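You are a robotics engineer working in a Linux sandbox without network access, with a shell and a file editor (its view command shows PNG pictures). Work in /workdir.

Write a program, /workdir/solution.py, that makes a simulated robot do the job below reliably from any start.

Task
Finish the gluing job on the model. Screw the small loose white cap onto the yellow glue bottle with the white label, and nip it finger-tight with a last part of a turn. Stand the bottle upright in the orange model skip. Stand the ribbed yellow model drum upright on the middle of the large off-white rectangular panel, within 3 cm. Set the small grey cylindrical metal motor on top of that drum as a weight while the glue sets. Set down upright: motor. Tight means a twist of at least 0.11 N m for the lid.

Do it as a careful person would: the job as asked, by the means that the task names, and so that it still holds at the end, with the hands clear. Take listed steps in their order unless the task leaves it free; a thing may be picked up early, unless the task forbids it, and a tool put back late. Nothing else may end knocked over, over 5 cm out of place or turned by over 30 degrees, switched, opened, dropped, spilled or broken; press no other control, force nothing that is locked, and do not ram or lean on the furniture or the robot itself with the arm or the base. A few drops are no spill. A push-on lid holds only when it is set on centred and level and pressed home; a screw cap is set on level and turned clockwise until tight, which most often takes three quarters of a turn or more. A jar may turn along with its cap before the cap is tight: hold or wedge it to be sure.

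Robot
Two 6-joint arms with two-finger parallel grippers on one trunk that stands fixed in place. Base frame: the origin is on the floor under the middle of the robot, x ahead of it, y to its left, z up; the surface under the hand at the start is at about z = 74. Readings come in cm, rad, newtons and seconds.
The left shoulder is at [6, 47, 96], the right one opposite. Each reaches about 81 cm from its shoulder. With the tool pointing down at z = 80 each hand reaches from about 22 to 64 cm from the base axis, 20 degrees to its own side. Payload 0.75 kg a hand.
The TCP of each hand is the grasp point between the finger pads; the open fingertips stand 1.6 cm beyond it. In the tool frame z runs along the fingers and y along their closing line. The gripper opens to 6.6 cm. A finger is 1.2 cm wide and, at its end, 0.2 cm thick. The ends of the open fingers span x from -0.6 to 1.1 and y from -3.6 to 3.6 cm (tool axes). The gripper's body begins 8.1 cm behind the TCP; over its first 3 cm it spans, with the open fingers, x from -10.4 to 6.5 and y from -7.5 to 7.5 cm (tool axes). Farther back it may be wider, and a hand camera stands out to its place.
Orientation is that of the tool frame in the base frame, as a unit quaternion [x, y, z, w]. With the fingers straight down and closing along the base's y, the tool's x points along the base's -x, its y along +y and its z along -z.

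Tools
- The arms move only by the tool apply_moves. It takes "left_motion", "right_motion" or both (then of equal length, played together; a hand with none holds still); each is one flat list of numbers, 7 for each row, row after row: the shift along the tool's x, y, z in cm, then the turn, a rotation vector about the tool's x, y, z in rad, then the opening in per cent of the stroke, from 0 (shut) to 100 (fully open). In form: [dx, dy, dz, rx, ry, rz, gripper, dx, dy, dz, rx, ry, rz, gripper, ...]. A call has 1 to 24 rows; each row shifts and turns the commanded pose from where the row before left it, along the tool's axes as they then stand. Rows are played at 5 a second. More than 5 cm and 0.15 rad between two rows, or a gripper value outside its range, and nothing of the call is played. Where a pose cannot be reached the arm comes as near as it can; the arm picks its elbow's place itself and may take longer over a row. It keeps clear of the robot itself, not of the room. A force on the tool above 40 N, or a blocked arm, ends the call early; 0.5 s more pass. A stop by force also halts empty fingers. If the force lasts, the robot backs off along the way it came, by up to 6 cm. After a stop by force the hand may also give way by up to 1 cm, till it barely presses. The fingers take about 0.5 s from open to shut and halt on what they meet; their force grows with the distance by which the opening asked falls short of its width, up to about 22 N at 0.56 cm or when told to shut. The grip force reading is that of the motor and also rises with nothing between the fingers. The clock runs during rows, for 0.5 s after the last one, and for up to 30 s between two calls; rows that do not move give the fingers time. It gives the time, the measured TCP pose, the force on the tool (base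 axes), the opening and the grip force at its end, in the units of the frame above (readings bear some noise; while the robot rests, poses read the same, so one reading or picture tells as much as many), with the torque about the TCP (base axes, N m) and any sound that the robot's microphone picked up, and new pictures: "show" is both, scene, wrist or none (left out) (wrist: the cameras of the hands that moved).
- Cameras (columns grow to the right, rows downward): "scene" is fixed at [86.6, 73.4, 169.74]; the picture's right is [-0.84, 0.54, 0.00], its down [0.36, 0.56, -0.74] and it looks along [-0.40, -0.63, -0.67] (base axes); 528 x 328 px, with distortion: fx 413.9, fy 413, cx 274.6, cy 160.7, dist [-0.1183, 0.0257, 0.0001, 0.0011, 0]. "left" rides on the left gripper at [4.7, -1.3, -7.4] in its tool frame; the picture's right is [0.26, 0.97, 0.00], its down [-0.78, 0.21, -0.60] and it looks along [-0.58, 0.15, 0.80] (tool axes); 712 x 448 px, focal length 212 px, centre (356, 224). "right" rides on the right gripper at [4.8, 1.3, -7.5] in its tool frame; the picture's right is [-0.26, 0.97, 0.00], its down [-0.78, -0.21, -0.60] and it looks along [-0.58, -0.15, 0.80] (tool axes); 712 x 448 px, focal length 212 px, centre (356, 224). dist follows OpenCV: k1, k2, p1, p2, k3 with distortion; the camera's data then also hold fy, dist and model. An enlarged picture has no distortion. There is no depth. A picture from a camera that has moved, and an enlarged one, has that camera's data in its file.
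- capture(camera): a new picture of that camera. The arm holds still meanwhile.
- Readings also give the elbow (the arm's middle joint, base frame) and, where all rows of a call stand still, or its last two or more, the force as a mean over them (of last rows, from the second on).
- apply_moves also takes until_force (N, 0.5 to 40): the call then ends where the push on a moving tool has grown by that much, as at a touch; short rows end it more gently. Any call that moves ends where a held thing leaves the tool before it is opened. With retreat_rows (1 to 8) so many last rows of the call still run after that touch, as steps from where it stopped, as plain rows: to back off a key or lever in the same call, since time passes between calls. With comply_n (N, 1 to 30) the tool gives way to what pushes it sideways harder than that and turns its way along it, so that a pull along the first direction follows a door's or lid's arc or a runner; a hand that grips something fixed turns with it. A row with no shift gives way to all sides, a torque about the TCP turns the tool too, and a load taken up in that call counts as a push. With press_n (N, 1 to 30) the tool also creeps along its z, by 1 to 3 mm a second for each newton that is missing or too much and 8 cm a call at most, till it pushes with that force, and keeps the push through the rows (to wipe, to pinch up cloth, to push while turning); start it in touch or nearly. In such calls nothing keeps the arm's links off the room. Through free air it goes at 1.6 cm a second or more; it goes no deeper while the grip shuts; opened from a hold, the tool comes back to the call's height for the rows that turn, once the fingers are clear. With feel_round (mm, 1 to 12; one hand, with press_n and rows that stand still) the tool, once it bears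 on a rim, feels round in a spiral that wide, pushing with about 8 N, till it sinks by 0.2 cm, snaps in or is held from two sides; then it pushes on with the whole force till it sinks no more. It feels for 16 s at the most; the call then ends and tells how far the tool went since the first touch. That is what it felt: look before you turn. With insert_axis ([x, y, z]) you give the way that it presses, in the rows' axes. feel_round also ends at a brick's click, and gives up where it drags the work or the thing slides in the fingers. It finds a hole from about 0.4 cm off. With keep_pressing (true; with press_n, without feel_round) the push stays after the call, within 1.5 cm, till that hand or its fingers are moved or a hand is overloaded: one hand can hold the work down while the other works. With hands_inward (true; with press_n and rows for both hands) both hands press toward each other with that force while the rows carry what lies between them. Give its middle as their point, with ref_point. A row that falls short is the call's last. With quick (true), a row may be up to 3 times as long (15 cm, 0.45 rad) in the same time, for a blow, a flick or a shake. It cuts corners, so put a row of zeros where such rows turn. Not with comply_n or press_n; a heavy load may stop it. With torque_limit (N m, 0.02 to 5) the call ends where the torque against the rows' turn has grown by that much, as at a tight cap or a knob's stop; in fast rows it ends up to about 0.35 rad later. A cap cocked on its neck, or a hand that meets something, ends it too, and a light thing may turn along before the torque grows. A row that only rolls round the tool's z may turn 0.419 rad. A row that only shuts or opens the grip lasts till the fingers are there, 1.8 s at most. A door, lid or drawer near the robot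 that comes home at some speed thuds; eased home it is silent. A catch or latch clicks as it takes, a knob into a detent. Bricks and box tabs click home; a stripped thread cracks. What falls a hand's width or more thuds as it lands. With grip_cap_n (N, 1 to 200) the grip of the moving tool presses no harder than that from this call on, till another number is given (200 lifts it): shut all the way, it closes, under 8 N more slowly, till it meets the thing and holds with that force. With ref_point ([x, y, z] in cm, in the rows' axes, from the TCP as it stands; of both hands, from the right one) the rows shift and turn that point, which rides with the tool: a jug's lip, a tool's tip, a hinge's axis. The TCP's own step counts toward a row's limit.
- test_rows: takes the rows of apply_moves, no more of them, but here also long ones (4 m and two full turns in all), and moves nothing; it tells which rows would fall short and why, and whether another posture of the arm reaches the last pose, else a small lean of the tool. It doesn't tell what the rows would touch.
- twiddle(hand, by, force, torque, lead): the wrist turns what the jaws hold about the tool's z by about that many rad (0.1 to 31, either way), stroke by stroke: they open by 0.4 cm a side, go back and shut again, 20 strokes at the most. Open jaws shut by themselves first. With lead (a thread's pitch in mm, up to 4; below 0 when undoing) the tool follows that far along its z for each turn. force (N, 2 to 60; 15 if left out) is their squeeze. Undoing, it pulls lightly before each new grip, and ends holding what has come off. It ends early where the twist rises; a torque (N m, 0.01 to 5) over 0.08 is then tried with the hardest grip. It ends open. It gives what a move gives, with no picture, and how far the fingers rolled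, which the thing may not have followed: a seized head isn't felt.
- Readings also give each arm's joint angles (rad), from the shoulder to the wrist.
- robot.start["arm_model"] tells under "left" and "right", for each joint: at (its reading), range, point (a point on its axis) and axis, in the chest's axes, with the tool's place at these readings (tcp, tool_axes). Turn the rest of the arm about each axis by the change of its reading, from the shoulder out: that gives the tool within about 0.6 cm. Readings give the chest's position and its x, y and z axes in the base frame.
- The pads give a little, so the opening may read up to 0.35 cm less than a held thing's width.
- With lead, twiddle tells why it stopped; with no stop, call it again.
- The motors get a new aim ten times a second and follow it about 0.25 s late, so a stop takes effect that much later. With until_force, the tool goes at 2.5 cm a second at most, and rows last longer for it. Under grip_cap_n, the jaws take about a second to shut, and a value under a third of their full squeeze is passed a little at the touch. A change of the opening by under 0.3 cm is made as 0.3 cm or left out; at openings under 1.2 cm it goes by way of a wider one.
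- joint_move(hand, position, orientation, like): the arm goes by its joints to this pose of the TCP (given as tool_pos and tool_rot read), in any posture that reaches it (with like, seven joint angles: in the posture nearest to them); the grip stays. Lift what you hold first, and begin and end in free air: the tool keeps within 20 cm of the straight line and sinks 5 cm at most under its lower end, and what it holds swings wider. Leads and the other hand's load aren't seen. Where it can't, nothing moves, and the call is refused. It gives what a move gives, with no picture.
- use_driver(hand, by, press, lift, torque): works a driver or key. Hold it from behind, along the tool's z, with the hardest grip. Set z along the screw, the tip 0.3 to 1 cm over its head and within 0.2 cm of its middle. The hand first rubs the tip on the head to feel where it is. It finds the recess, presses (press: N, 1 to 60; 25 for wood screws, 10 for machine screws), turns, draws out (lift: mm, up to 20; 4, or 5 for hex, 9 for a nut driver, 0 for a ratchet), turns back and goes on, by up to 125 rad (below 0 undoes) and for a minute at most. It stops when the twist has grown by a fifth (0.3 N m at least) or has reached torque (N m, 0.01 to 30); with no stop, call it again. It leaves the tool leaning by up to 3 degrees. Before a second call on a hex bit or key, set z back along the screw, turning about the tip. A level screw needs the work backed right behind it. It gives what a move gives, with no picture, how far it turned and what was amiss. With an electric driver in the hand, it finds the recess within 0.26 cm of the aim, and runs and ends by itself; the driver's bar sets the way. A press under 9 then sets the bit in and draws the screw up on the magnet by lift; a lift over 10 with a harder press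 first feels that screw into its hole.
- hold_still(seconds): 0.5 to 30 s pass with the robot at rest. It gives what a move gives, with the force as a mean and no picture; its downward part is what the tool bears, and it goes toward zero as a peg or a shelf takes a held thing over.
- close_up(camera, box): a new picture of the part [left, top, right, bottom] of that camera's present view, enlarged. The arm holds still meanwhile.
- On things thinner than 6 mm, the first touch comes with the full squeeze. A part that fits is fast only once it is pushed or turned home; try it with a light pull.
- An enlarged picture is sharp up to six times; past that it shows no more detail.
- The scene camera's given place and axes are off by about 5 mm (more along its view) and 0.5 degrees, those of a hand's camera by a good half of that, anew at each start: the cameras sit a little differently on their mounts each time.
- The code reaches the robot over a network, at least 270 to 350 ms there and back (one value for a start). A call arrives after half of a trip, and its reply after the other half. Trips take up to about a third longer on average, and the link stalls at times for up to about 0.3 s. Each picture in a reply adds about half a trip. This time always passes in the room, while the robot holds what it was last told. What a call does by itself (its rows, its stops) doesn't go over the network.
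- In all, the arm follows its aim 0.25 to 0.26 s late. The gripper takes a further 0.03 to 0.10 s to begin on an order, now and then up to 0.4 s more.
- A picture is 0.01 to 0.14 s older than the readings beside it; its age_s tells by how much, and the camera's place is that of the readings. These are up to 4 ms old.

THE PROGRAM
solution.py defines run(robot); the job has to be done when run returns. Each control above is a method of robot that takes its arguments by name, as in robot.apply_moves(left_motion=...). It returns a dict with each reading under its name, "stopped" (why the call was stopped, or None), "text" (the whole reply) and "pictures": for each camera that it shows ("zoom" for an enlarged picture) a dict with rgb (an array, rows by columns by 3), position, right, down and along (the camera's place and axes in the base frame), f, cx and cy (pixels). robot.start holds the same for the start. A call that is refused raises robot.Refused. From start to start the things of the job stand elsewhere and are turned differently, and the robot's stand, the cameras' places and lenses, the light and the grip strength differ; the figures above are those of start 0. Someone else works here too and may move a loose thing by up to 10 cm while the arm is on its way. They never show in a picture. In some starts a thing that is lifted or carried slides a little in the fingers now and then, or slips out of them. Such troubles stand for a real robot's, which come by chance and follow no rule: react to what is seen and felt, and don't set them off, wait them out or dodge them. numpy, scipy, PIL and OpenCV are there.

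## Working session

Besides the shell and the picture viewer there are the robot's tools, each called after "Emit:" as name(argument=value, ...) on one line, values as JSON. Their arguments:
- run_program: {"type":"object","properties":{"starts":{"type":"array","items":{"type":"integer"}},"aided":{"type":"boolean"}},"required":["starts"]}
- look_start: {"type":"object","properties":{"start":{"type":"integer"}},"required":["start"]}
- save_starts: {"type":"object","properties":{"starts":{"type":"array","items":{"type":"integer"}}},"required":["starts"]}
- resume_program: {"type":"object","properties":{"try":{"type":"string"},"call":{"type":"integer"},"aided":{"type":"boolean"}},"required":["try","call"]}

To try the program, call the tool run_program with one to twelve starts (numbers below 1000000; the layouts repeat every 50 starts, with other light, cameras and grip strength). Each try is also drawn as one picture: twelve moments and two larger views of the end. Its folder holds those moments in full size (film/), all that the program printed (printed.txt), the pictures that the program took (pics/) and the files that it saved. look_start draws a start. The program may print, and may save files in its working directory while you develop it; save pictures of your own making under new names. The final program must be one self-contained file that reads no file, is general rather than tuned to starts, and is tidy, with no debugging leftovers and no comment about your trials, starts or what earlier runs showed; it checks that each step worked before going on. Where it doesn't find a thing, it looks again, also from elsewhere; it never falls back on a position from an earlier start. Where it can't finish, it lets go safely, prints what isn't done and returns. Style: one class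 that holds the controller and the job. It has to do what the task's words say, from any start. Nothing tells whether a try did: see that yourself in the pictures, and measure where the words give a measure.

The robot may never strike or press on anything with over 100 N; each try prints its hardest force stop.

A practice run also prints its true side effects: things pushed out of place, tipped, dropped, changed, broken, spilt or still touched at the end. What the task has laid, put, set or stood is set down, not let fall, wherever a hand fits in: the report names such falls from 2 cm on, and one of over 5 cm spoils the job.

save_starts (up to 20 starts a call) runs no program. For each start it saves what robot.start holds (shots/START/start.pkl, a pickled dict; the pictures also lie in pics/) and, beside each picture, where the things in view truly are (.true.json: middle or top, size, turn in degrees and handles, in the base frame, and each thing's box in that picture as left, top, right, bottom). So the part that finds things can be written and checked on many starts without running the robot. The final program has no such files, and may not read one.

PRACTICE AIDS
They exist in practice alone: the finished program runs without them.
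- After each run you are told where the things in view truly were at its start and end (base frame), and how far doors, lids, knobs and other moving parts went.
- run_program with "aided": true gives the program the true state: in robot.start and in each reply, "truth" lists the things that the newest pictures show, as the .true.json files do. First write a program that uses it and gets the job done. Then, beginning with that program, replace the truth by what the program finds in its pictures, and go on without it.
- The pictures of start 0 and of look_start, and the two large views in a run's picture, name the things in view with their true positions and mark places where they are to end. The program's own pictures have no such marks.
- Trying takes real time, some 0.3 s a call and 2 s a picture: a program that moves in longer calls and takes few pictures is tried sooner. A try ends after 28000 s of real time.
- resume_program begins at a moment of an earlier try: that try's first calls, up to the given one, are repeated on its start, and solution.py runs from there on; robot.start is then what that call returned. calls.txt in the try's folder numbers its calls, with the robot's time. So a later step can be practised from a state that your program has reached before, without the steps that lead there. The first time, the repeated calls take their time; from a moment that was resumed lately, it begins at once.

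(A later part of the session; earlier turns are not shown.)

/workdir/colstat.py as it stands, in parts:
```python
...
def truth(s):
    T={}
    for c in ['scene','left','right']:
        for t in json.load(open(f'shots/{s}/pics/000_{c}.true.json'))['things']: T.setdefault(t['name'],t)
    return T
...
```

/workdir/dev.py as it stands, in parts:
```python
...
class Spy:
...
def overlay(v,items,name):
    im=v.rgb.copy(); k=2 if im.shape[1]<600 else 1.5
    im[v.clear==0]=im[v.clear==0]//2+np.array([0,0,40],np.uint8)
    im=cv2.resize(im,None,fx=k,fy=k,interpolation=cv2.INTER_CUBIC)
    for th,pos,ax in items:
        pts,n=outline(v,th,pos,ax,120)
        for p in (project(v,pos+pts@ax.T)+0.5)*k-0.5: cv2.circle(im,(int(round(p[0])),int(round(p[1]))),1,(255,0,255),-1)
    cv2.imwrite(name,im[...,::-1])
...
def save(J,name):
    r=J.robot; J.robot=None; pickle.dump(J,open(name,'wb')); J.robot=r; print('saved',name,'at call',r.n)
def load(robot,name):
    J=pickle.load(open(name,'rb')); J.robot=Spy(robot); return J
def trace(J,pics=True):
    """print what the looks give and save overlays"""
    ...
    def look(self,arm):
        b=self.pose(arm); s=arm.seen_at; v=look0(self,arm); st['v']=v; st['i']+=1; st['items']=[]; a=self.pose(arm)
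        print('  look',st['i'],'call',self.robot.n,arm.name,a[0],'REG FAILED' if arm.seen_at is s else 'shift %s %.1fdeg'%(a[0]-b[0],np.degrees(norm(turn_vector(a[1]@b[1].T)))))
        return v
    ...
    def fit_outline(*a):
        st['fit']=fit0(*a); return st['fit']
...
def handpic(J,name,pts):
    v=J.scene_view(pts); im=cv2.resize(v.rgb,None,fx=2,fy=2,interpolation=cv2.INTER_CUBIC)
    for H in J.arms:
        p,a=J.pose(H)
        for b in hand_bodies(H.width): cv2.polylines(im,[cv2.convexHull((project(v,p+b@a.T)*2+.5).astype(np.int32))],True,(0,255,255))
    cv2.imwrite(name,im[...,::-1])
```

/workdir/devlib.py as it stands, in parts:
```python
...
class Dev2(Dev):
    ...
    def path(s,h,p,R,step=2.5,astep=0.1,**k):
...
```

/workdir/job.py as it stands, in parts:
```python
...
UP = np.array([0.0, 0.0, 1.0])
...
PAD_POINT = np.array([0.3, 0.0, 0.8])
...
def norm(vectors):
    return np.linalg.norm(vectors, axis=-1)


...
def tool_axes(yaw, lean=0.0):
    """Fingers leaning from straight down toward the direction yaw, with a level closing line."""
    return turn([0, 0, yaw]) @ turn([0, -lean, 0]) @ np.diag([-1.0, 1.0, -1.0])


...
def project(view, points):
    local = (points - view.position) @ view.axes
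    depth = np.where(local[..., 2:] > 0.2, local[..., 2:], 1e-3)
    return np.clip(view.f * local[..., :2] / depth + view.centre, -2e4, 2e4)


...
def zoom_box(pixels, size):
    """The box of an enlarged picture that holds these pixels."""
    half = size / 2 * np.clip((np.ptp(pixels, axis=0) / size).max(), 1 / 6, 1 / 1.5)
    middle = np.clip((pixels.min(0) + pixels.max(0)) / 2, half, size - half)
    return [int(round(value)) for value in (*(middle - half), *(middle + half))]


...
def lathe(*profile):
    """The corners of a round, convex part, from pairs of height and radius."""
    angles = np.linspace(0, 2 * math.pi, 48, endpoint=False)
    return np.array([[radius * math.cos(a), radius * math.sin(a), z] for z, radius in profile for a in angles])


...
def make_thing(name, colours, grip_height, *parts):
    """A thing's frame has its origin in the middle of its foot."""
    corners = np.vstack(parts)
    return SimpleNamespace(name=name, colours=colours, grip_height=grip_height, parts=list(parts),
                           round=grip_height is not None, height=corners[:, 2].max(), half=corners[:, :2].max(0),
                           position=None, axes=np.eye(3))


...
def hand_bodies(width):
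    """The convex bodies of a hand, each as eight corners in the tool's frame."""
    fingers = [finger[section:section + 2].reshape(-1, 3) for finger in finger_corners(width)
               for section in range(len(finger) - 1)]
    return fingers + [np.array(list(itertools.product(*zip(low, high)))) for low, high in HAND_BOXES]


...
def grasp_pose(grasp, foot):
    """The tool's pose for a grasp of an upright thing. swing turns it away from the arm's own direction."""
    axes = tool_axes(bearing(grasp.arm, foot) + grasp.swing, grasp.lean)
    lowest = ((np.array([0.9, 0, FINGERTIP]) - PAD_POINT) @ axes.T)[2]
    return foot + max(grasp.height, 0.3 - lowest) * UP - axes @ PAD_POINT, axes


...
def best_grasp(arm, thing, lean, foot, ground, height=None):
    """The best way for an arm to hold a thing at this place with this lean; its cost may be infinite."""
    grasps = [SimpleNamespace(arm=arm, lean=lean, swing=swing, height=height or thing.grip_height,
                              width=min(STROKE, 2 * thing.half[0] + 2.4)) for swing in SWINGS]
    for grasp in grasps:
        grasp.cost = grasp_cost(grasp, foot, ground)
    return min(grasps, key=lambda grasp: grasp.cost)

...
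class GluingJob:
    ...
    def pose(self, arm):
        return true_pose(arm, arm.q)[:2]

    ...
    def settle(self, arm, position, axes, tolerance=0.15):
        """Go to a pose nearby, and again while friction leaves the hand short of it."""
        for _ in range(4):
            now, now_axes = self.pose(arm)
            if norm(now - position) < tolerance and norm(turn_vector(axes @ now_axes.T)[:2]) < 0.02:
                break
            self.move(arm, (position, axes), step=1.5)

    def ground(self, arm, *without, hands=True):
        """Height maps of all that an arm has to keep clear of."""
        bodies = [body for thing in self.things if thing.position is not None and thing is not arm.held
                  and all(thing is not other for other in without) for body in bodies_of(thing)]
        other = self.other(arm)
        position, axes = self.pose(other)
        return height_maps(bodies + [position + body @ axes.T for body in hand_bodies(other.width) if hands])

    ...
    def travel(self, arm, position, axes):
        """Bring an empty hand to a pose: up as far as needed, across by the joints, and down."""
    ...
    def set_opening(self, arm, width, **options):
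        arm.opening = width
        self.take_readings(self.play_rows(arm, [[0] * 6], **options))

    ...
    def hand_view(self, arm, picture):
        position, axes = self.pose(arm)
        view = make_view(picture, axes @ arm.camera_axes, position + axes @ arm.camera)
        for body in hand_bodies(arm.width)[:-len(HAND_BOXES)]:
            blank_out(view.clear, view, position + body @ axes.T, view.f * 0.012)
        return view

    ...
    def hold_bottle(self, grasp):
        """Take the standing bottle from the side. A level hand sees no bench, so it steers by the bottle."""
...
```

```bash
cd /workdir && cat src/h_job.py dev.py solution.py; ls runs runs/014_start3 runs/014_start3/pics; cat runs/014_start3/printed.txt
```

```text
    def survey(self, views):
        """Find all things that are not in a hand: where they were last seen, or else anywhere."""
        lost = []
        for thing in self.loose_things():
            fit = None if thing.position is None else fit_upright(views, thing, thing.position, thing.axes)
            if fit is not None and fit.score > FOUND:
                thing.position, thing.axes = fit.position, fit.axes
            else:
                thing.position = None
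                lost.append(thing)
        for thing in lost:
            fit = self.find(thing, views)
            if fit is not None:
                thing.position, thing.axes = fit.position, fit.axes
        return [thing for thing in lost if thing.position is None]

    def loose_things(self):
        return [thing for thing in self.things if all(thing is not arm.held for arm in self.arms)]

    def watch(self, arm, *needed):
        """Look from a hand and bring up to date how it holds its load and where the things in view stand.
        The needed things have to be seen. Tells whether anything has been moved."""
        view, moved = self.look(arm), False
        if arm.held is not None:
            self.measure_load(arm, [view])
            for body in bodies_of(arm.held):
                blank_out(view.clear, view, body, 2)
            view.colours = None
        for thing in self.loose_things():
            wanted = any(thing is other for other in needed)
            fit = fit_upright([view], thing, thing.position, thing.axes)
            if fit.score <= FOUND:
                fit = self.find(thing, [view], thing.position[2] - BENCH_Z, thing.position)
            if fit is not None and fit.score > FOUND:
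                shift = norm(fit.position - thing.position)
                if wanted or (shift > 1.5 and fit.score > 0.8):
                    moved |= shift > 1.5
                    thing.position, thing.axes = fit.position, fit.axes
            elif wanted:
                raise Setback(f"the {thing.name} is not where it was")
        return moved

    def measure_load(self, arm, views):
        """Measure how a thing sits between the fingers; it may have slid or swung about the pads."""
        thing, (position, axes) = arm.held, self.pose(arm)
        if arm.width < 2 * thing.half[0] - 0.9:
            raise Setback(f"the {thing.name} has slipped out of the fingers")
        foot, thing_axes = position + axes @ arm.load, axes @ arm.load_axes
        spread = np.zeros((6, 6))
        spread[:3, :3], spread[3:, 3:] = axes * [0.4, 0.1, 0.4], axes * [0.02, 0.08, 0.02]
        spread[:3, 3:] = np.cross(spread[3:, 3:].T, foot - position - axes @ PAD_POINT).T
        fit = fit_outline(views, thing, foot, thing_axes, spread @ spread.T, 0.6)
        if not fit.score > 0.45:
            raise Setback(f"the {thing.name} does not sit well in the fingers")
        thing.position, thing.axes = fit.position, fit.axes
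        arm.load, arm.load_axes = (fit.position - position) @ axes, axes.T @ fit.axes

    # Handling things

    def reach_for(self, thing, grasp):
        """Put the open fingers round a standing thing, and shut them."""
        arm = grasp.arm
        position, axes = grasp_pose(grasp, thing.position)
        hover = (thing.height - grasp.height + 3.5) * UP
        arm.opening = grasp.width
        self.travel(arm, position + hover, axes)
        if self.watch(arm, thing):
            raise Setback("something has been moved")
        position, axes = grasp_pose(grasp, thing.position)
        self.settle(arm, position + hover, axes, 0.4)
        self.move(arm, (position + 0.8 * UP, axes), step=1.5)
        if self.watch(arm, thing):
            raise Setback("something has been moved")
        self.settle(arm, *grasp_pose(grasp, thing.position))
        self.set_opening(arm, 0.0)
        if abs(arm.width - 2 * thing.half[0]) > 0.6:
            raise Setback(f"the fingers have missed the {thing.name}")

    def pick_up(self, thing, grasp):
        arm = grasp.arm
        self.reach_for(thing, grasp)
        position, axes = self.pose(arm)
        arm.held, arm.load, arm.load_axes = thing, (thing.position - position) @ axes, axes.T @ thing.axes
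        arm.load[1] = 0.0
        self.move(arm, (position + (CARRY_HEIGHT + 0.3) * UP, axes), step=1.0, touch=True)
        self.watch(arm)

    def carry_pose(self, grasp, foot, swing):
        """The tool's pose at which its load is upright at a place."""
        arm = grasp.arm
        axes = tool_axes(bearing(arm, foot) + swing, grasp.lean)
        axes = turn(np.cross(axes @ arm.load_axes[:, 2], UP)) @ axes
        return foot - axes @ arm.load, axes

    def carry(self, grasp, goal, *needed):
        """Carry the load to above a goal, round the other things rather than over them.
        goal is a function, as the place may be moved meanwhile."""
        arm = grasp.arm
        for _ in range(10):
            path = self.carry_path(grasp, goal())
            self.move(arm, *path[:7])
            if not self.watch(arm, *(needed if len(path) <= 7 else ())) and len(path) <= 7:
                return
        raise Setback(f"the {arm.held.name} did not get to its place")

    def carry_path(self, grasp, goal):
        arm, ground = grasp.arm, self.ground(grasp.arm)
        start, axes = arm.held.position, self.pose(arm)[1]
        swing = wrap(math.atan2(-axes[0, 1], axes[1, 1]) - bearing(arm, start))
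        points = np.vstack([hand_points(2 * arm.held.half[0]), arm.load + arm.held.parts[0][::3] @ arm.load_axes.T])
        detours = norm(self.spots - on_bench(start)) + norm(self.spots - on_bench(goal)) - norm((goal - start)[:2])
        best = None
        for via in [(start + goal) / 2, *self.spots[(detours > 0.5) & (detours < 10)][::3]]:
            corners = on_bench([start, via, goal])
            way = np.r_[0, np.cumsum(norm(np.diff(corners, axis=0)) + 1e-6)]
            stops = np.linspace(0, way[-1], int(max(way[-1] / 2, abs(grasp.swing - swing) / 0.15)) + 2)
            feet = np.array([np.interp(stops, way, column) for column in corners.T]).T
            poses = [self.carry_pose(grasp, foot, angle)
                     for foot, angle in zip(feet, np.linspace(swing, grasp.swing, len(feet)))]
            lifts = np.array([CARRY_HEIGHT - headroom(place + points @ turned.T, ground[int(2 < stop < way[-1] - 2)])
                              for (place, turned), stop in zip(poses, stops)])
            lifts = ndimage.maximum_filter1d(lifts, 3)
            poses = [(place + lift * UP, turned) for (place, turned), lift in zip(poses, lifts)]
            cost = way[-1] * np.mean(1 + 0.1 * lifts ** 2) + 100 * any(strain(arm, *pose) == math.inf for pose in poses)
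            if best is None or cost < best[0]:
                best = cost, poses
        return best[1]

    def set_down(self, grasp, foot):
        """Stand the load at a place below it, let go and rise."""
        arm, thing = grasp.arm, grasp.arm.held
        position, axes = self.carry_pose(grasp, foot, grasp.swing)
        self.settle(arm, np.r_[position[:2], self.pose(arm)[0][2]], axes, 0.3)
        self.move(arm, (position + 0.7 * UP, axes), step=1.5)
        self.measure_load(arm, [self.look(arm)])
        position, axes = self.carry_pose(grasp, foot, grasp.swing)
        self.settle(arm, position + 0.6 * UP, axes, 0.2)
        self.move(arm, (position - 0.3 * UP, axes), step=0.6, touch=True)
        position, axes = self.pose(arm)
        thing.position, thing.axes = np.r_[(position + axes @ arm.load)[:2], foot[2]], np.eye(3)
        self.let_go(arm, grasp.width, thing.height - grasp.height + 3.5)
        self.watch(arm, thing)

    def let_go(self, arm, width, rise):
        position, axes = self.pose(arm)
        arm.held = None
        self.set_opening(arm, width)
        self.move(arm, (position + rise * UP, axes), step=1.5, touch=True)

    def plan_transfer(self, thing, start, goal):
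        """The best pair of grasps, of one arm and one lean, that takes a thing from start to goal."""
        best = SimpleNamespace(cost=math.inf)
        for arm in self.arms:
            ground = self.ground(arm, thing, hands=False)
            for lean in LEANS:
                take = best_grasp(arm, thing, lean, start, ground)
                if take.cost + 3 * lean < best.cost:
                    leave = best_grasp(arm, thing, lean, goal, ground)
                    if take.cost + leave.cost + 3 * lean < best.cost:
                        best = SimpleNamespace(cost=take.cost + leave.cost + 3 * lean, take=take, leave=leave)
        return best

    def transfer(self, thing, plan, goal, *needed):
        self.park(self.other(plan.take.arm))
        self.pick_up(thing, plan.take)
        self.carry(plan.leave, goal, *needed)
        self.set_down(plan.leave, goal())

    # Capping

    def hold_bottle(self, grasp):
        """Take the standing bottle from the side. A level hand sees no bench, so it steers by the bottle."""
        arm, bottle = grasp.arm, self.bottle
        arm.opening = grasp.width
        steep = tool_axes(bearing(arm, bottle.position), 0.6)
        self.travel(arm, bottle.position + 7 * UP - 10 * steep[:, 2], steep)
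        if self.watch(arm, bottle):
            raise Setback("something has been moved")
        foot = bottle.position
        position, axes = grasp_pose(grasp, foot)
        self.travel(arm, position + 7 * UP, axes)
        for lift in (3.0, 0.8):
            self.settle(arm, position + lift * UP, axes, 0.4)
            fit = fit_outline([self.look(arm)], bottle, foot, bottle.axes, np.diag([0.5, 0.5, 0.3, 0.01, 0.01, 0]) ** 2, 0.6)
            if not fit.score > FOUND:
                raise Setback("the bottle is not where it was")
            foot = fit.position
            position, axes = grasp_pose(grasp, foot)
        self.settle(arm, position, axes)
        self.set_opening(arm, 0.0)
        if abs(arm.width - 2 * bottle.half[0]) > 0.6:
            raise Setback("the fingers have missed the bottle")
import sys,pickle,time; sys.path.insert(0,'/workdir')
import job
from job import *
np.set_printoptions(precision=2,suppress=True,linewidth=170)
NAMES={'bottle':'glue bottle','cap':'lid','drum':'yellow model drum','motor':'drive motor','panel':'spare floor panel','skip':'model skip'}
class Spy:
    """passes calls on, keeps the truth and a log"""
    def __init__(s,robot):
        s.r=robot; s.start=robot.start; s.Refused=robot.Refused; s.truth={}; s.n=0; s.keep(robot.start)
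    def keep(s,r):
        for t in r.get('truth',None) or []: s.truth[t['name']]=t
    def __getattr__(s,name):
        f=getattr(s.r,name)
        def g(**k):
            r=f(**k); s.n+=1; s.keep(r); s.last=r; return r
        return g
def overlay(v,items,name):
    im=v.rgb.copy(); k=2 if im.shape[1]<600 else 1.5
    im[v.clear==0]=im[v.clear==0]//2+np.array([0,0,40],np.uint8)
    im=cv2.resize(im,None,fx=k,fy=k,interpolation=cv2.INTER_CUBIC)
    for th,pos,ax in items:
        pts,n=outline(v,th,pos,ax,120)
        for p in (project(v,pos+pts@ax.T)+0.5)*k-0.5: cv2.circle(im,(int(round(p[0])),int(round(p[1]))),1,(255,0,255),-1)
    cv2.imwrite(name,im[...,::-1])
def where(J,arm): 
    p,a=J.pose(arm); return '%s %s z%s'%(arm.name,p,a[:,2])
def save(J,name):
    r=J.robot; J.robot=None; pickle.dump(J,open(name,'wb')); J.robot=r; print('saved',name,'at call',r.n)
def load(robot,name):
    J=pickle.load(open(name,'rb')); J.robot=Spy(robot); return J
def trace(J,pics=True):
    """print what the looks give and save overlays"""
    R=J.robot; cls=type(J); st={'i':0}
    if getattr(cls,'_traced',False): return
    cls._traced=True
    look0=cls.look; reg0=job.register; fit0=job.fit_outline
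    def look(self,arm):
        b=self.pose(arm); s=arm.seen_at; v=look0(self,arm); st['v']=v; st['i']+=1; st['items']=[]; a=self.pose(arm)
        print('  look',st['i'],'call',self.robot.n,arm.name,a[0],'REG FAILED' if arm.seen_at is s else 'shift %s %.1fdeg'%(a[0]-b[0],np.degrees(norm(turn_vector(a[1]@b[1].T)))))
        return v
    ml0=cls.measure_load
    def measure_load(self,arm,views):
        l=arm.load.copy(); th=arm.held
        try: ml0(self,arm,views)
        finally:
            if pics: overlay(views[0],[(th,th.position,th.axes)],'o%02d_load.png'%st['i'])
        t=self.robot.truth.get(NAMES[th.name],{})
        print('    load',th.name,arm.load,'d',arm.load-l,'tilt',np.degrees(np.cross(UP,th.axes[:,2]))[:2],'z %.2f'%th.position[2],'true',t.get('foot_top_z'),t.get('tilt'),'score %.2f'%st['fit'].score,'w',arm.width)
    def fit_outline(*a):
        st['fit']=fit0(*a); return st['fit']
    job.fit_outline=fit_outline
    w0=cls.watch
    def watch(self,arm,*needed):
        old={t.name:t.position.copy() for t in self.loose_things()}
        try: m=w0(self,arm,*needed)
        finally:
            if pics: overlay(st['v'],[(t,t.position,t.axes) for t in self.things if t.position is not None],'o%02d.png'%st['i'])
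        for t in self.loose_things():
            if norm(t.position-old[t.name])>0: print('    seen',t.name,t.position,'d',(t.position-old[t.name])[:2])
        return m
    cls.look,cls.measure_load,cls.watch=look,measure_load,watch
def handpic(J,name,pts):
    v=J.scene_view(pts); im=cv2.resize(v.rgb,None,fx=2,fy=2,interpolation=cv2.INTER_CUBIC)
    for H in J.arms:
        p,a=J.pose(H)
        for b in hand_bodies(H.width): cv2.polylines(im,[cv2.convexHull((project(v,p+b@a.T)*2+.5).astype(np.int32))],True,(0,255,255))
    cv2.imwrite(name,im[...,::-1])
import sys; sys.path.insert(0,'/workdir')
from dev import *
def run(robot):
    J=load(robot,'/workdir/runs/013_start3/J0.pkl'); trace(J); R=J.robot; R.n=44
    C,H=J.right,J.left
    f0=job.fit_outline
    hold=best_grasp(H,J.bottle,np.radians(79),J.bottle.position,J.ground(H,J.bottle),height=6.0); print('hold',hold.cost,hold.swing)
    J.hold_bottle(hold); print(where(J,H),H.width,R.truth['glue bottle'])
    v=J.look(H); f=fit_outline([v],J.bottle,J.bottle.position,J.bottle.axes,np.diag([.5,.5,.3,.02,.02,0])**2,0.6); print(f.position-J.bottle.position,f.axes[:,2],f.score)
    overlay(v,[(J.bottle,f.position,f.axes)],'hold.png')
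    save(J,'J1.pkl')
    handpic(J,'hand.png',J.bottle.position+np.array([[x,y,z] for x in(-12,5) for y in(-5,22) for z in(0,22)]))
runs:
003_start0
004_start0
005_start0
005_start1
006_start3
006_start6
007_start6
008_start11
008_start12
008_start14
008_start16
008_start19
008_start2
008_start20
008_start30
008_start31
008_start32
008_start39
008_start4
009_start14
009_start2
010_start14
010_start2
010_start5
011_start14
011_start2
012_start14
012_start2
013_start3
014_start3

runs/014_start3:
calls.txt
film
film.png
o01.png
pics
printed.txt
solution.py

runs/014_start3/pics:
058_left.json
058_left.png
062_left.json
062_left.png
hold 1.9072084453880378 0.0
  look 1 call 46 left [ 37.21 -12.04  87.79] shift [ 0.08 -0.09  0.08] 0.1deg
    seen bottle [ 39.44 -16.99  74.  ] d [0.03 0.04]
  look 2 call 49 left [ 39.13 -16.58  83.65] REG FAILED
Traceback (most recent call last):
  File "solution.py", line 8, in run
    J.hold_bottle(hold); print(where(J,H),H.width,R.truth['glue bottle'])
    ~~~~~~~~~~~~~^^^^^^
  File "/workdir/job.py", line 1064, in hold_bottle
    raise Setback("the bottle is not where it was")
job.Setback: the bottle is not where it was
```

View /workdir/runs/014_start3/pics/062_left.png

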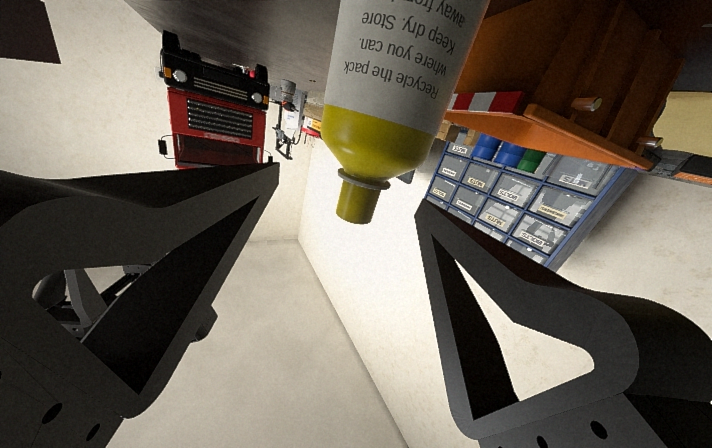

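View /workdir/runs/014_start3/film.png

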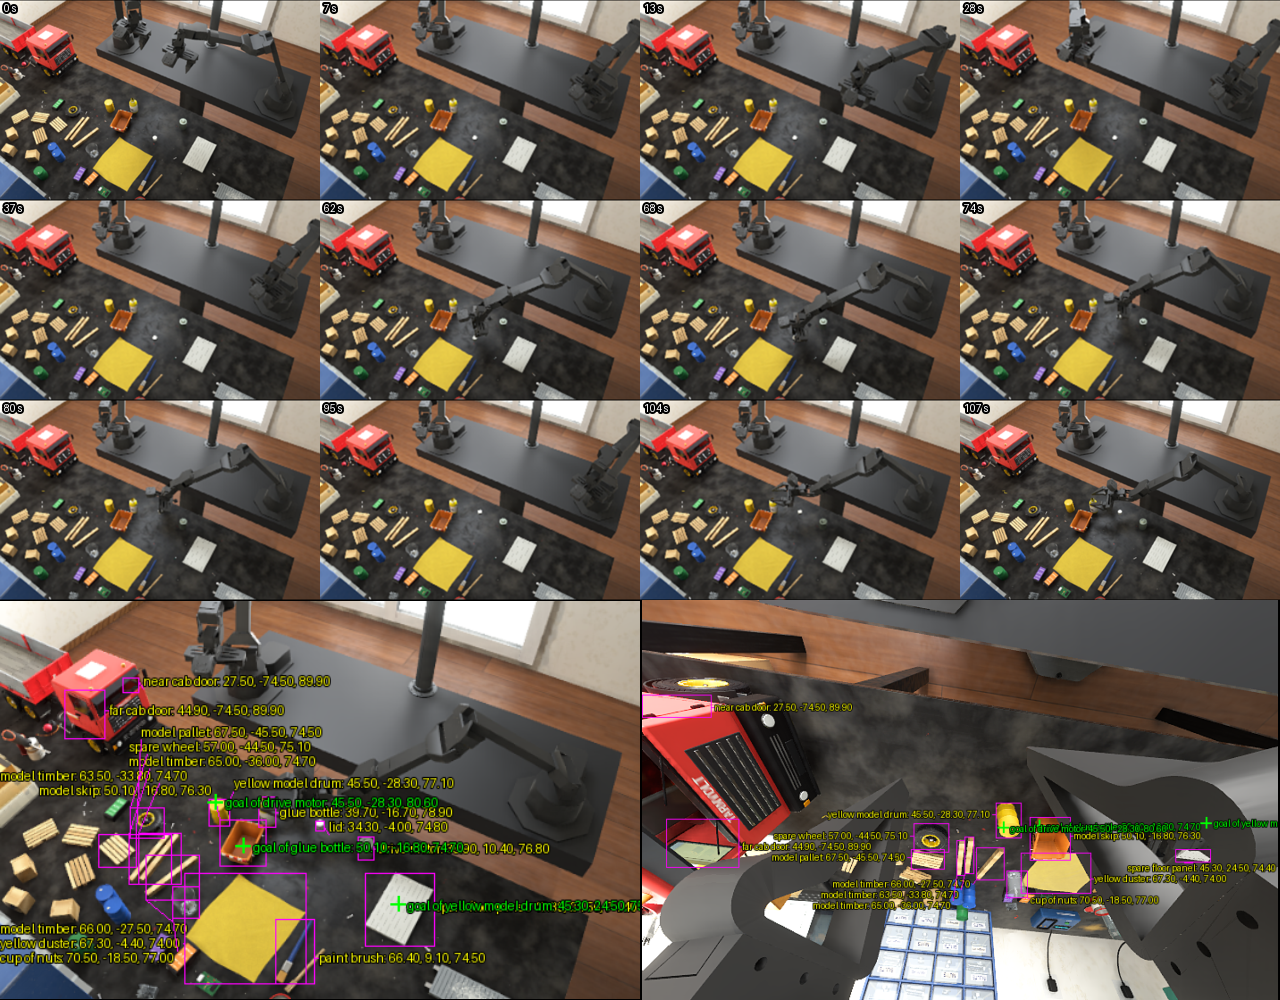

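```bash
cd /workdir && cat > solution.py <<'EOF'
import sys; sys.path.insert(0,'/workdir')
from dev import *
def run(robot):
    J=load(robot,'/workdir/runs/013_start3/J0.pkl'); trace(J); R=J.robot; R.n=44
    C,H=J.right,J.left
    hold=best_grasp(H,J.bottle,np.radians(79),J.bottle.position,J.ground(H,J.bottle),height=6.0); print('hold',hold.cost,hold.swing)
    try: J.hold_bottle(hold)
    except Setback as e: print(e)
    vs=[J.look(H)]
    p,a=grasp_pose(hold,J.bottle.position)
    J.settle(H,p+0.8*UP,a,0.4); vs.append(J.look(H))
    J.settle(H,p,a); vs.append(J.look(H))
    print(R.truth['glue bottle'])
    handpic(J,'hand.png',J.bottle.position+np.array([[x,y,z] for x in(-12,5) for y in(-5,22) for z in(0,22)]))
    J.set_opening(H,0.0); vs.append(J.look(H)); print(H.width)
    print(R.truth['glue bottle'])
    pts=project(vs[-1],J.bottle.position+np.array([[x,y,z] for x in(-2.5,2.5) for y in(-2.5,2.5) for z in(6,12)]))
    vs.append(J.hand_view(H,R.close_up(camera='left',box=zoom_box(pts,vs[-1].size))['pictures']['zoom']))
    pickle.dump(vs,open('vs.pkl','wb'))
    save(J,'J1.pkl')
EOF
```

```text
(no output)
```

Emit:
resume_program(try="013_start3", call=44, aided=true)

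```text
start 3: the program ran to its end; ended at 120 s after 17 calls; force stops 0; side effects: glue yellow is still touched; picture: runs/015_start3/film.png
truly, at the start (base frame, cm): glue bottle middle [39.7, -16.7, 78.9], turned -26.0 degrees; model skip middle [50.1, -16.8, 76.3], turned 12.0 degrees; yellow model drum middle [45.5, -28.3, 77.1], turned 31.0 degrees; spare floor panel middle [45.3, 24.5, 74.4], turned -180.0 degrees; drive motor middle [35.9, 10.4, 76.8], turned -97.0 degrees; lid middle [49.0, 2.0, 74.8], turned -90.0 degrees
truly, at the end (base frame, cm): glue bottle middle [39.5, -16.7, 78.9], turned -27.0 degrees; model skip middle [50.1, -16.8, 76.3], turned 12.0 degrees; yellow model drum middle [45.5, -28.3, 77.1], turned 31.0 degrees; spare floor panel middle [45.3, 24.5, 74.4], turned -180.0 degrees; drive motor middle [35.9, 10.4, 76.8], turned -97.0 degrees; lid middle [34.3, -4.0, 74.8], turned -105.0 degrees; model timber middle [66.0, -27.5, 74.7], turned -104.0 degrees; model timber middle [63.5, -33.8, 74.7], turned -85.0 degrees; yellow duster middle [67.3, -4.4, 74.0], its own corners [[57.3, 6.0, 74.1], [56.7, -13.8, 74.1], [76.6, -14.4, 74.2], [77.2, 5.3, 74.1]], 100% lying open; cup of nuts middle [70.5, -18.5, 77.0], turned -90.0 degrees; model timber middle [65.0, -36.0, 74.7], turned -86.0 degrees; spare wheel middle [57.0, -44.5, 75.1], turned -90.0 degrees; near cab door middle [27.5, -74.5, 89.9], turned to 0.0 degrees (shut 0.0, open 80.0); paint brush middle [66.4, 9.1, 74.5], turned 5.0 degrees; model pallet middle [67.5, -45.5, 74.5], turned -99.0 degrees; far cab door middle [44.9, -74.5, 89.9], turned to 0.0 degrees (shut 0.0, open 80.0)
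truly, parts that move: near cab door turns from 0 (shut) to 80 (open) degrees: 0 at the start, 0 to 0 on the way, 0 at the end; far cab door turns from 0 (shut) to 80 (open) degrees: 0 at the start, 0 to 0 on the way, 0 at the end; truck front wheels turns from 0 (shut) to 360 (open) degrees: -0 at the start, -0 to -0 on the way, -0 at the end
hold 1.9072084453880378 0.0
  look 1 call 46 left [ 37.12 -12.05  87.8 ] shift [ 0.03 -0.1   0.07] 0.1deg
    seen bottle [ 39.43 -17.    74.  ] d [0.02 0.03]
  look 2 call 49 left [ 38.98 -15.95  83.53] shift [-0.02  0.49  0.08] 0.4deg
the bottle is not where it was
  look 3 call 50 left [ 38.9  -15.88  83.63] shift [-0.08  0.07  0.1 ] 0.1deg
  look 4 call 52 left [ 39.19 -16.35  81.3 ] REG FAILED
  look 5 call 57 left [ 39.19 -16.46  80.76] REG FAILED
{'name': 'glue bottle', 'centre': [39.7, -16.7, 78.9], 'size': [4.0, 4.0, 9.8], 'yaw': -26.0, 'tilt': 0, 'foot_top_z': [74.0, 83.8]}
  look 6 call 60 left [ 39.19 -16.45  80.85] REG FAILED
3.71
{'name': 'glue bottle', 'centre': [39.5, -16.7, 78.9], 'size': [4.0, 4.0, 9.8], 'yaw': -27.0, 'tilt': 1, 'foot_top_z': [74.0, 83.9]}
saved J1.pkl at call 61
```

```bash
cd /workdir && cat > t12.py <<'EOF'
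from dev import *
vs=pickle.load(open('runs/015_start3/vs.pkl','rb')); J=pickle.load(open('runs/015_start3/J1.pkl','rb'))
top=make_thing("neck",("yellow",),0,lathe((6.2,2.02),(6.5,2.02),(7,1.93),(7.5,1.53),(7.95,1.2)),lathe((7.9,0.8),(9.8,0.8)))
ims=[]
for i,v in enumerate(vs):
    f=fit_outline([v],top,J.bottle.position,np.eye(3),np.diag([.5,.5,.3,.02,.02,0])**2,0.6); print(f.position-J.bottle.position,f.axes[:,2],f.score)
    overlay(v,[(top,f.position,f.axes)],'/tmp/a%d.png'%i); ims.append(cv2.resize(cv2.imread('/tmp/a%d.png'%i),(800,503)))
cv2.imwrite('/tmp/a.png',np.vstack([np.hstack(ims[:2]),np.hstack(ims[3:5])]))
EOF
python3 t12.py
```

```text
[ 0.05  0.47 -0.06] [0.   0.01 1.  ] 0.8012342470314908
[0.04 0.55 0.19] [-0.    0.01  1.  ] 0.3544552707318323
[-0.    0.47  0.17] [-0.    0.01  1.  ] 0.3723437977268824
[-0.18  0.48  0.2 ] [-0.01  0.01  1.  ] 0.4843051281361822
[-0.18  0.51  0.2 ] [-0.01  0.01  1.  ] 0.48512477885378247
```

View /tmp/a.png

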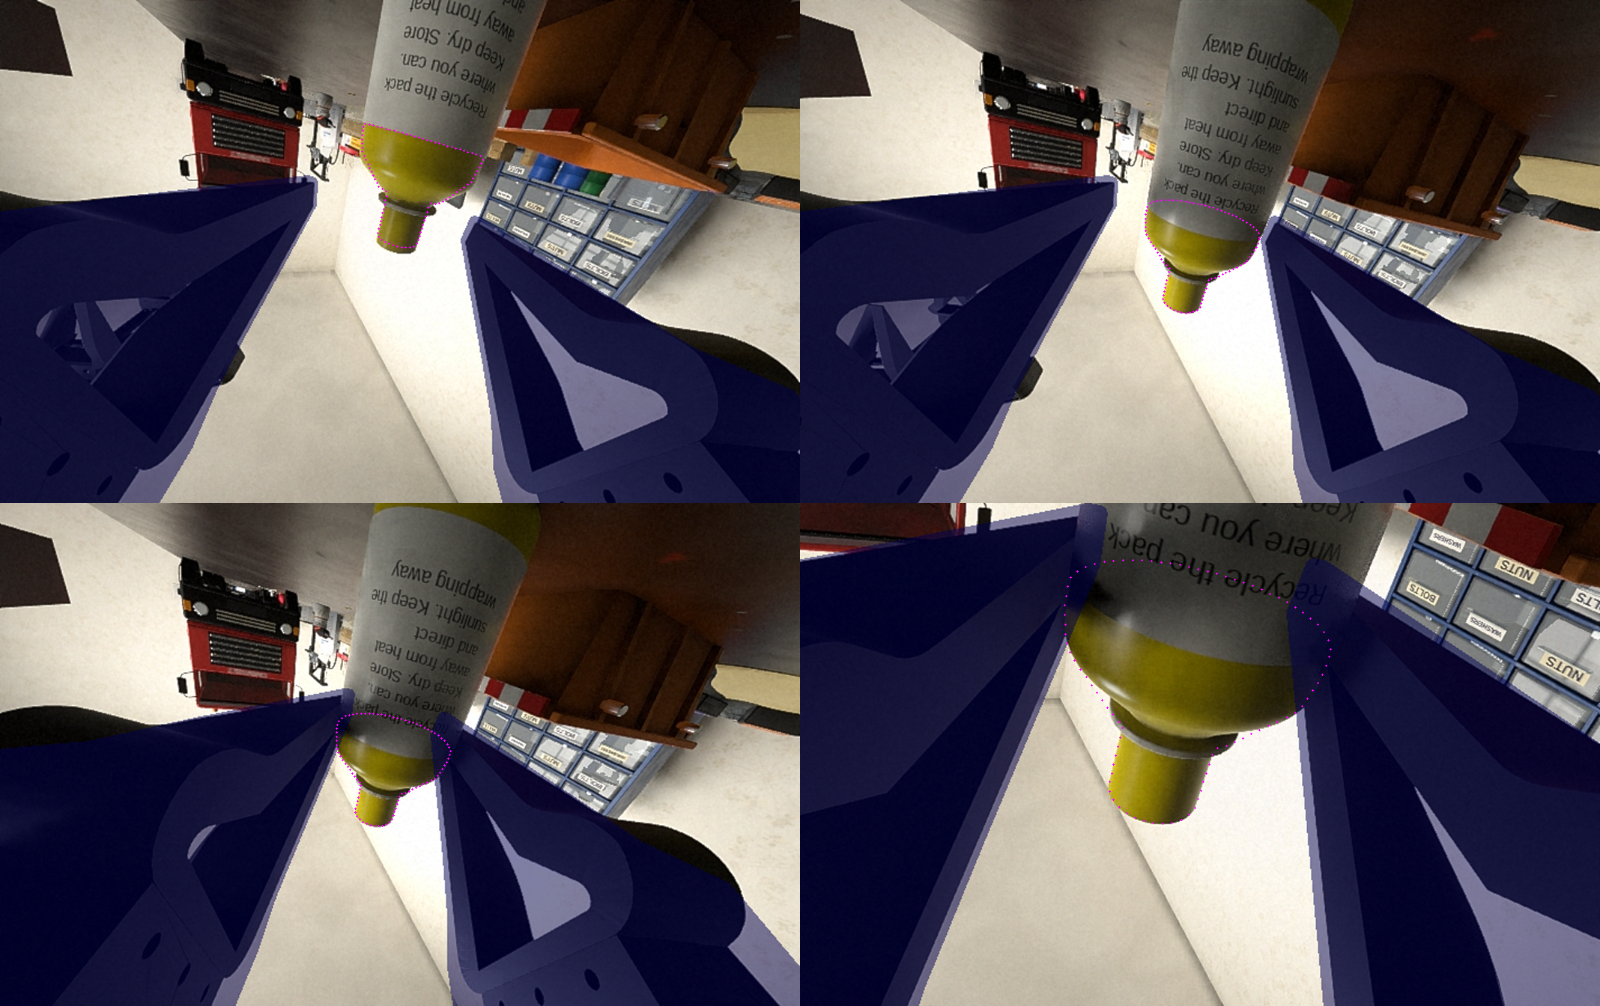

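View /workdir/runs/015_start3/hand.png

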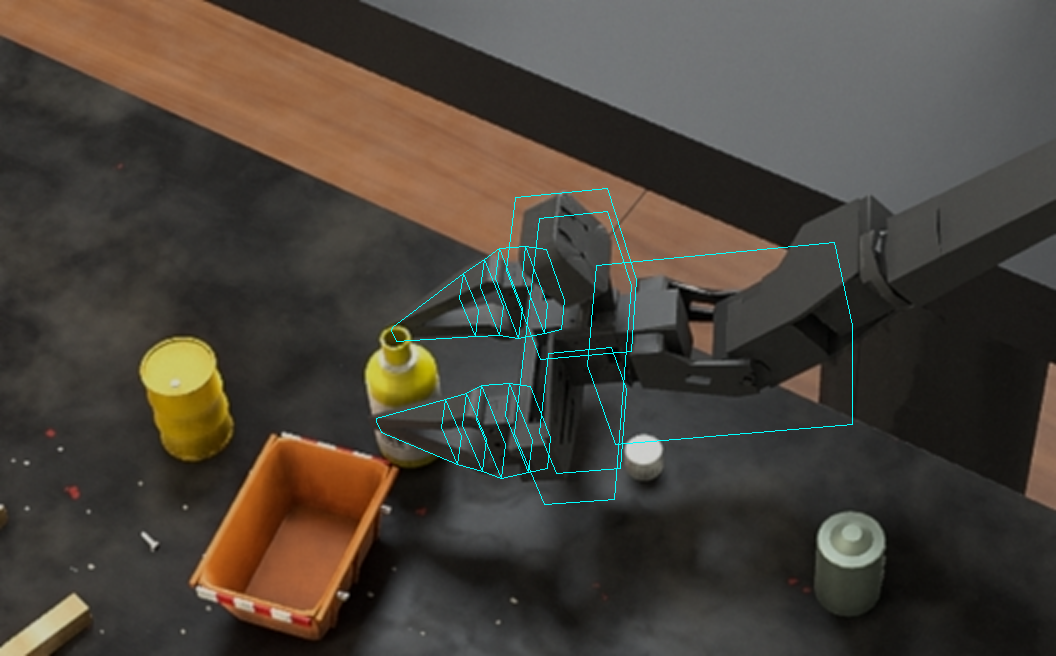

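```bash
cd /workdir && cat > solution.py <<'EOF'
import sys; sys.path.insert(0,'/workdir')
from dev import *
def run(robot):
    J=load(robot,'/workdir/runs/015_start3/J1.pkl'); trace(J); R=J.robot; R.n=61
    C,H=J.right,J.left
    print(C.limits,H.q)
    p,a=J.pose(H); T=p+a@np.array([-8,0,-10.])
    yaw=math.atan2(a[1,2],a[0,2])+math.pi/2
    ax=tool_axes(yaw,0.5); cam=T-20*np.array([math.cos(yaw),math.sin(yaw),0]); cam[2]=92.5
    J.travel(C,cam-ax@C.camera,ax); v=J.look(C)
    pts=np.vstack([p+b@a.T for b in hand_bodies(H.width)[:-1]]+[J.bottle.position[None]])
    z=J.hand_view(C,R.close_up(camera='right',box=zoom_box(project(v,pts),v.size))['pictures']['zoom']); z.position,z.axes=v.position,v.axes
    im=cv2.resize(np.uint8(255*(z.rgb/255.)**0.6),None,fx=2,fy=2,interpolation=cv2.INTER_CUBIC)
    for b in hand_bodies(H.width)[-4:]: cv2.polylines(im,[cv2.convexHull((project(z,p+b@a.T)*2+.5).astype(np.int32))],True,(0,255,255))
    d=np.r_[a[:2,2],0]; d/=norm(d)
    for r in range(0,14):
        for h in (0,1,2,16,17,18,19,20):
            q=project(z,np.r_[(p+a@PAD_POINT)[:2],74]-r*d+h*UP)*2+.5; cv2.circle(im,(int(q[0]),int(q[1])),2,(255,0,0) if r%5 else (0,255,0),-1)
    cv2.imwrite('side.png',im[::-1,::-1,::-1])
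EOF
```

```text
(no output)
```

Emit:
resume_program(try="015_start3", call=61, aided=true)

```text
start 3: the program ran to its end; ended at 126 s after 3 calls; force stops 0; side effects: glue yellow is still touched; picture: runs/016_start3/film.png
truly, at the start (base frame, cm): glue bottle middle [39.7, -16.7, 78.9], turned -26.0 degrees; model skip middle [50.1, -16.8, 76.3], turned 12.0 degrees; yellow model drum middle [45.5, -28.3, 77.1], turned 31.0 degrees; spare floor panel middle [45.3, 24.5, 74.4], turned -180.0 degrees; drive motor middle [35.9, 10.4, 76.8], turned -97.0 degrees; lid middle [49.0, 2.0, 74.8], turned -90.0 degrees
truly, at the end (base frame, cm): glue bottle middle [39.5, -16.7, 79.0], turned -27.0 degrees; model skip middle [50.1, -16.8, 76.3], turned 12.0 degrees; yellow model drum middle [45.5, -28.3, 77.1], turned 31.0 degrees; spare floor panel middle [45.3, 24.5, 74.4], turned -180.0 degrees; drive motor middle [35.9, 10.4, 76.8], turned -97.0 degrees; lid middle [34.3, -4.0, 74.8], turned -105.0 degrees; stray screw middle [53.2, -25.7, 74.2], turned -106.0 degrees; model timber middle [66.0, -27.5, 74.7], turned -104.0 degrees; model timber middle [63.5, -33.8, 74.7], turned -85.0 degrees; yellow duster middle [67.3, -4.4, 74.0], its own corners [[57.3, 6.0, 74.1], [56.7, -13.8, 74.1], [76.6, -14.4, 74.2], [77.2, 5.3, 74.1]], 100% lying open; cup of nuts middle [70.5, -18.5, 77.0], turned -90.0 degrees; model timber middle [65.0, -36.0, 74.7], turned -86.0 degrees; spare wheel middle [57.0, -44.5, 75.1], turned -90.0 degrees; paint brush middle [66.4, 9.1, 74.5], turned 5.0 degrees; model pallet middle [67.5, -45.5, 74.5], turned -99.0 degrees; orange battery middle [81.0, -11.0, 75.0], turned -96.0 degrees
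truly, parts that move: near cab door turns from 0 (shut) to 80 (open) degrees: 0 at the start, 0 to 0 on the way, 0 at the end; far cab door turns from 0 (shut) to 80 (open) degrees: 0 at the start, 0 to 0 on the way, 0 at the end; truck front wheels turns from 0 (shut) to 360 (open) degrees: -0 at the start, -0 to -0 on the way, -0 at the end
[[-2.95  2.95]
 [-1.72  1.12]
 [ 0.13  3.01]
 [-2.95  2.95]
 [-1.73  2.1 ]
 [-2.95  2.95]] [ 1.07  1.12  1.16 -0.01 -0.5  -0.  ]
  look 1 call 63 right [ 25.15 -16.02  88.08] shift [-0.06  0.08 -0.18] 0.4deg
```

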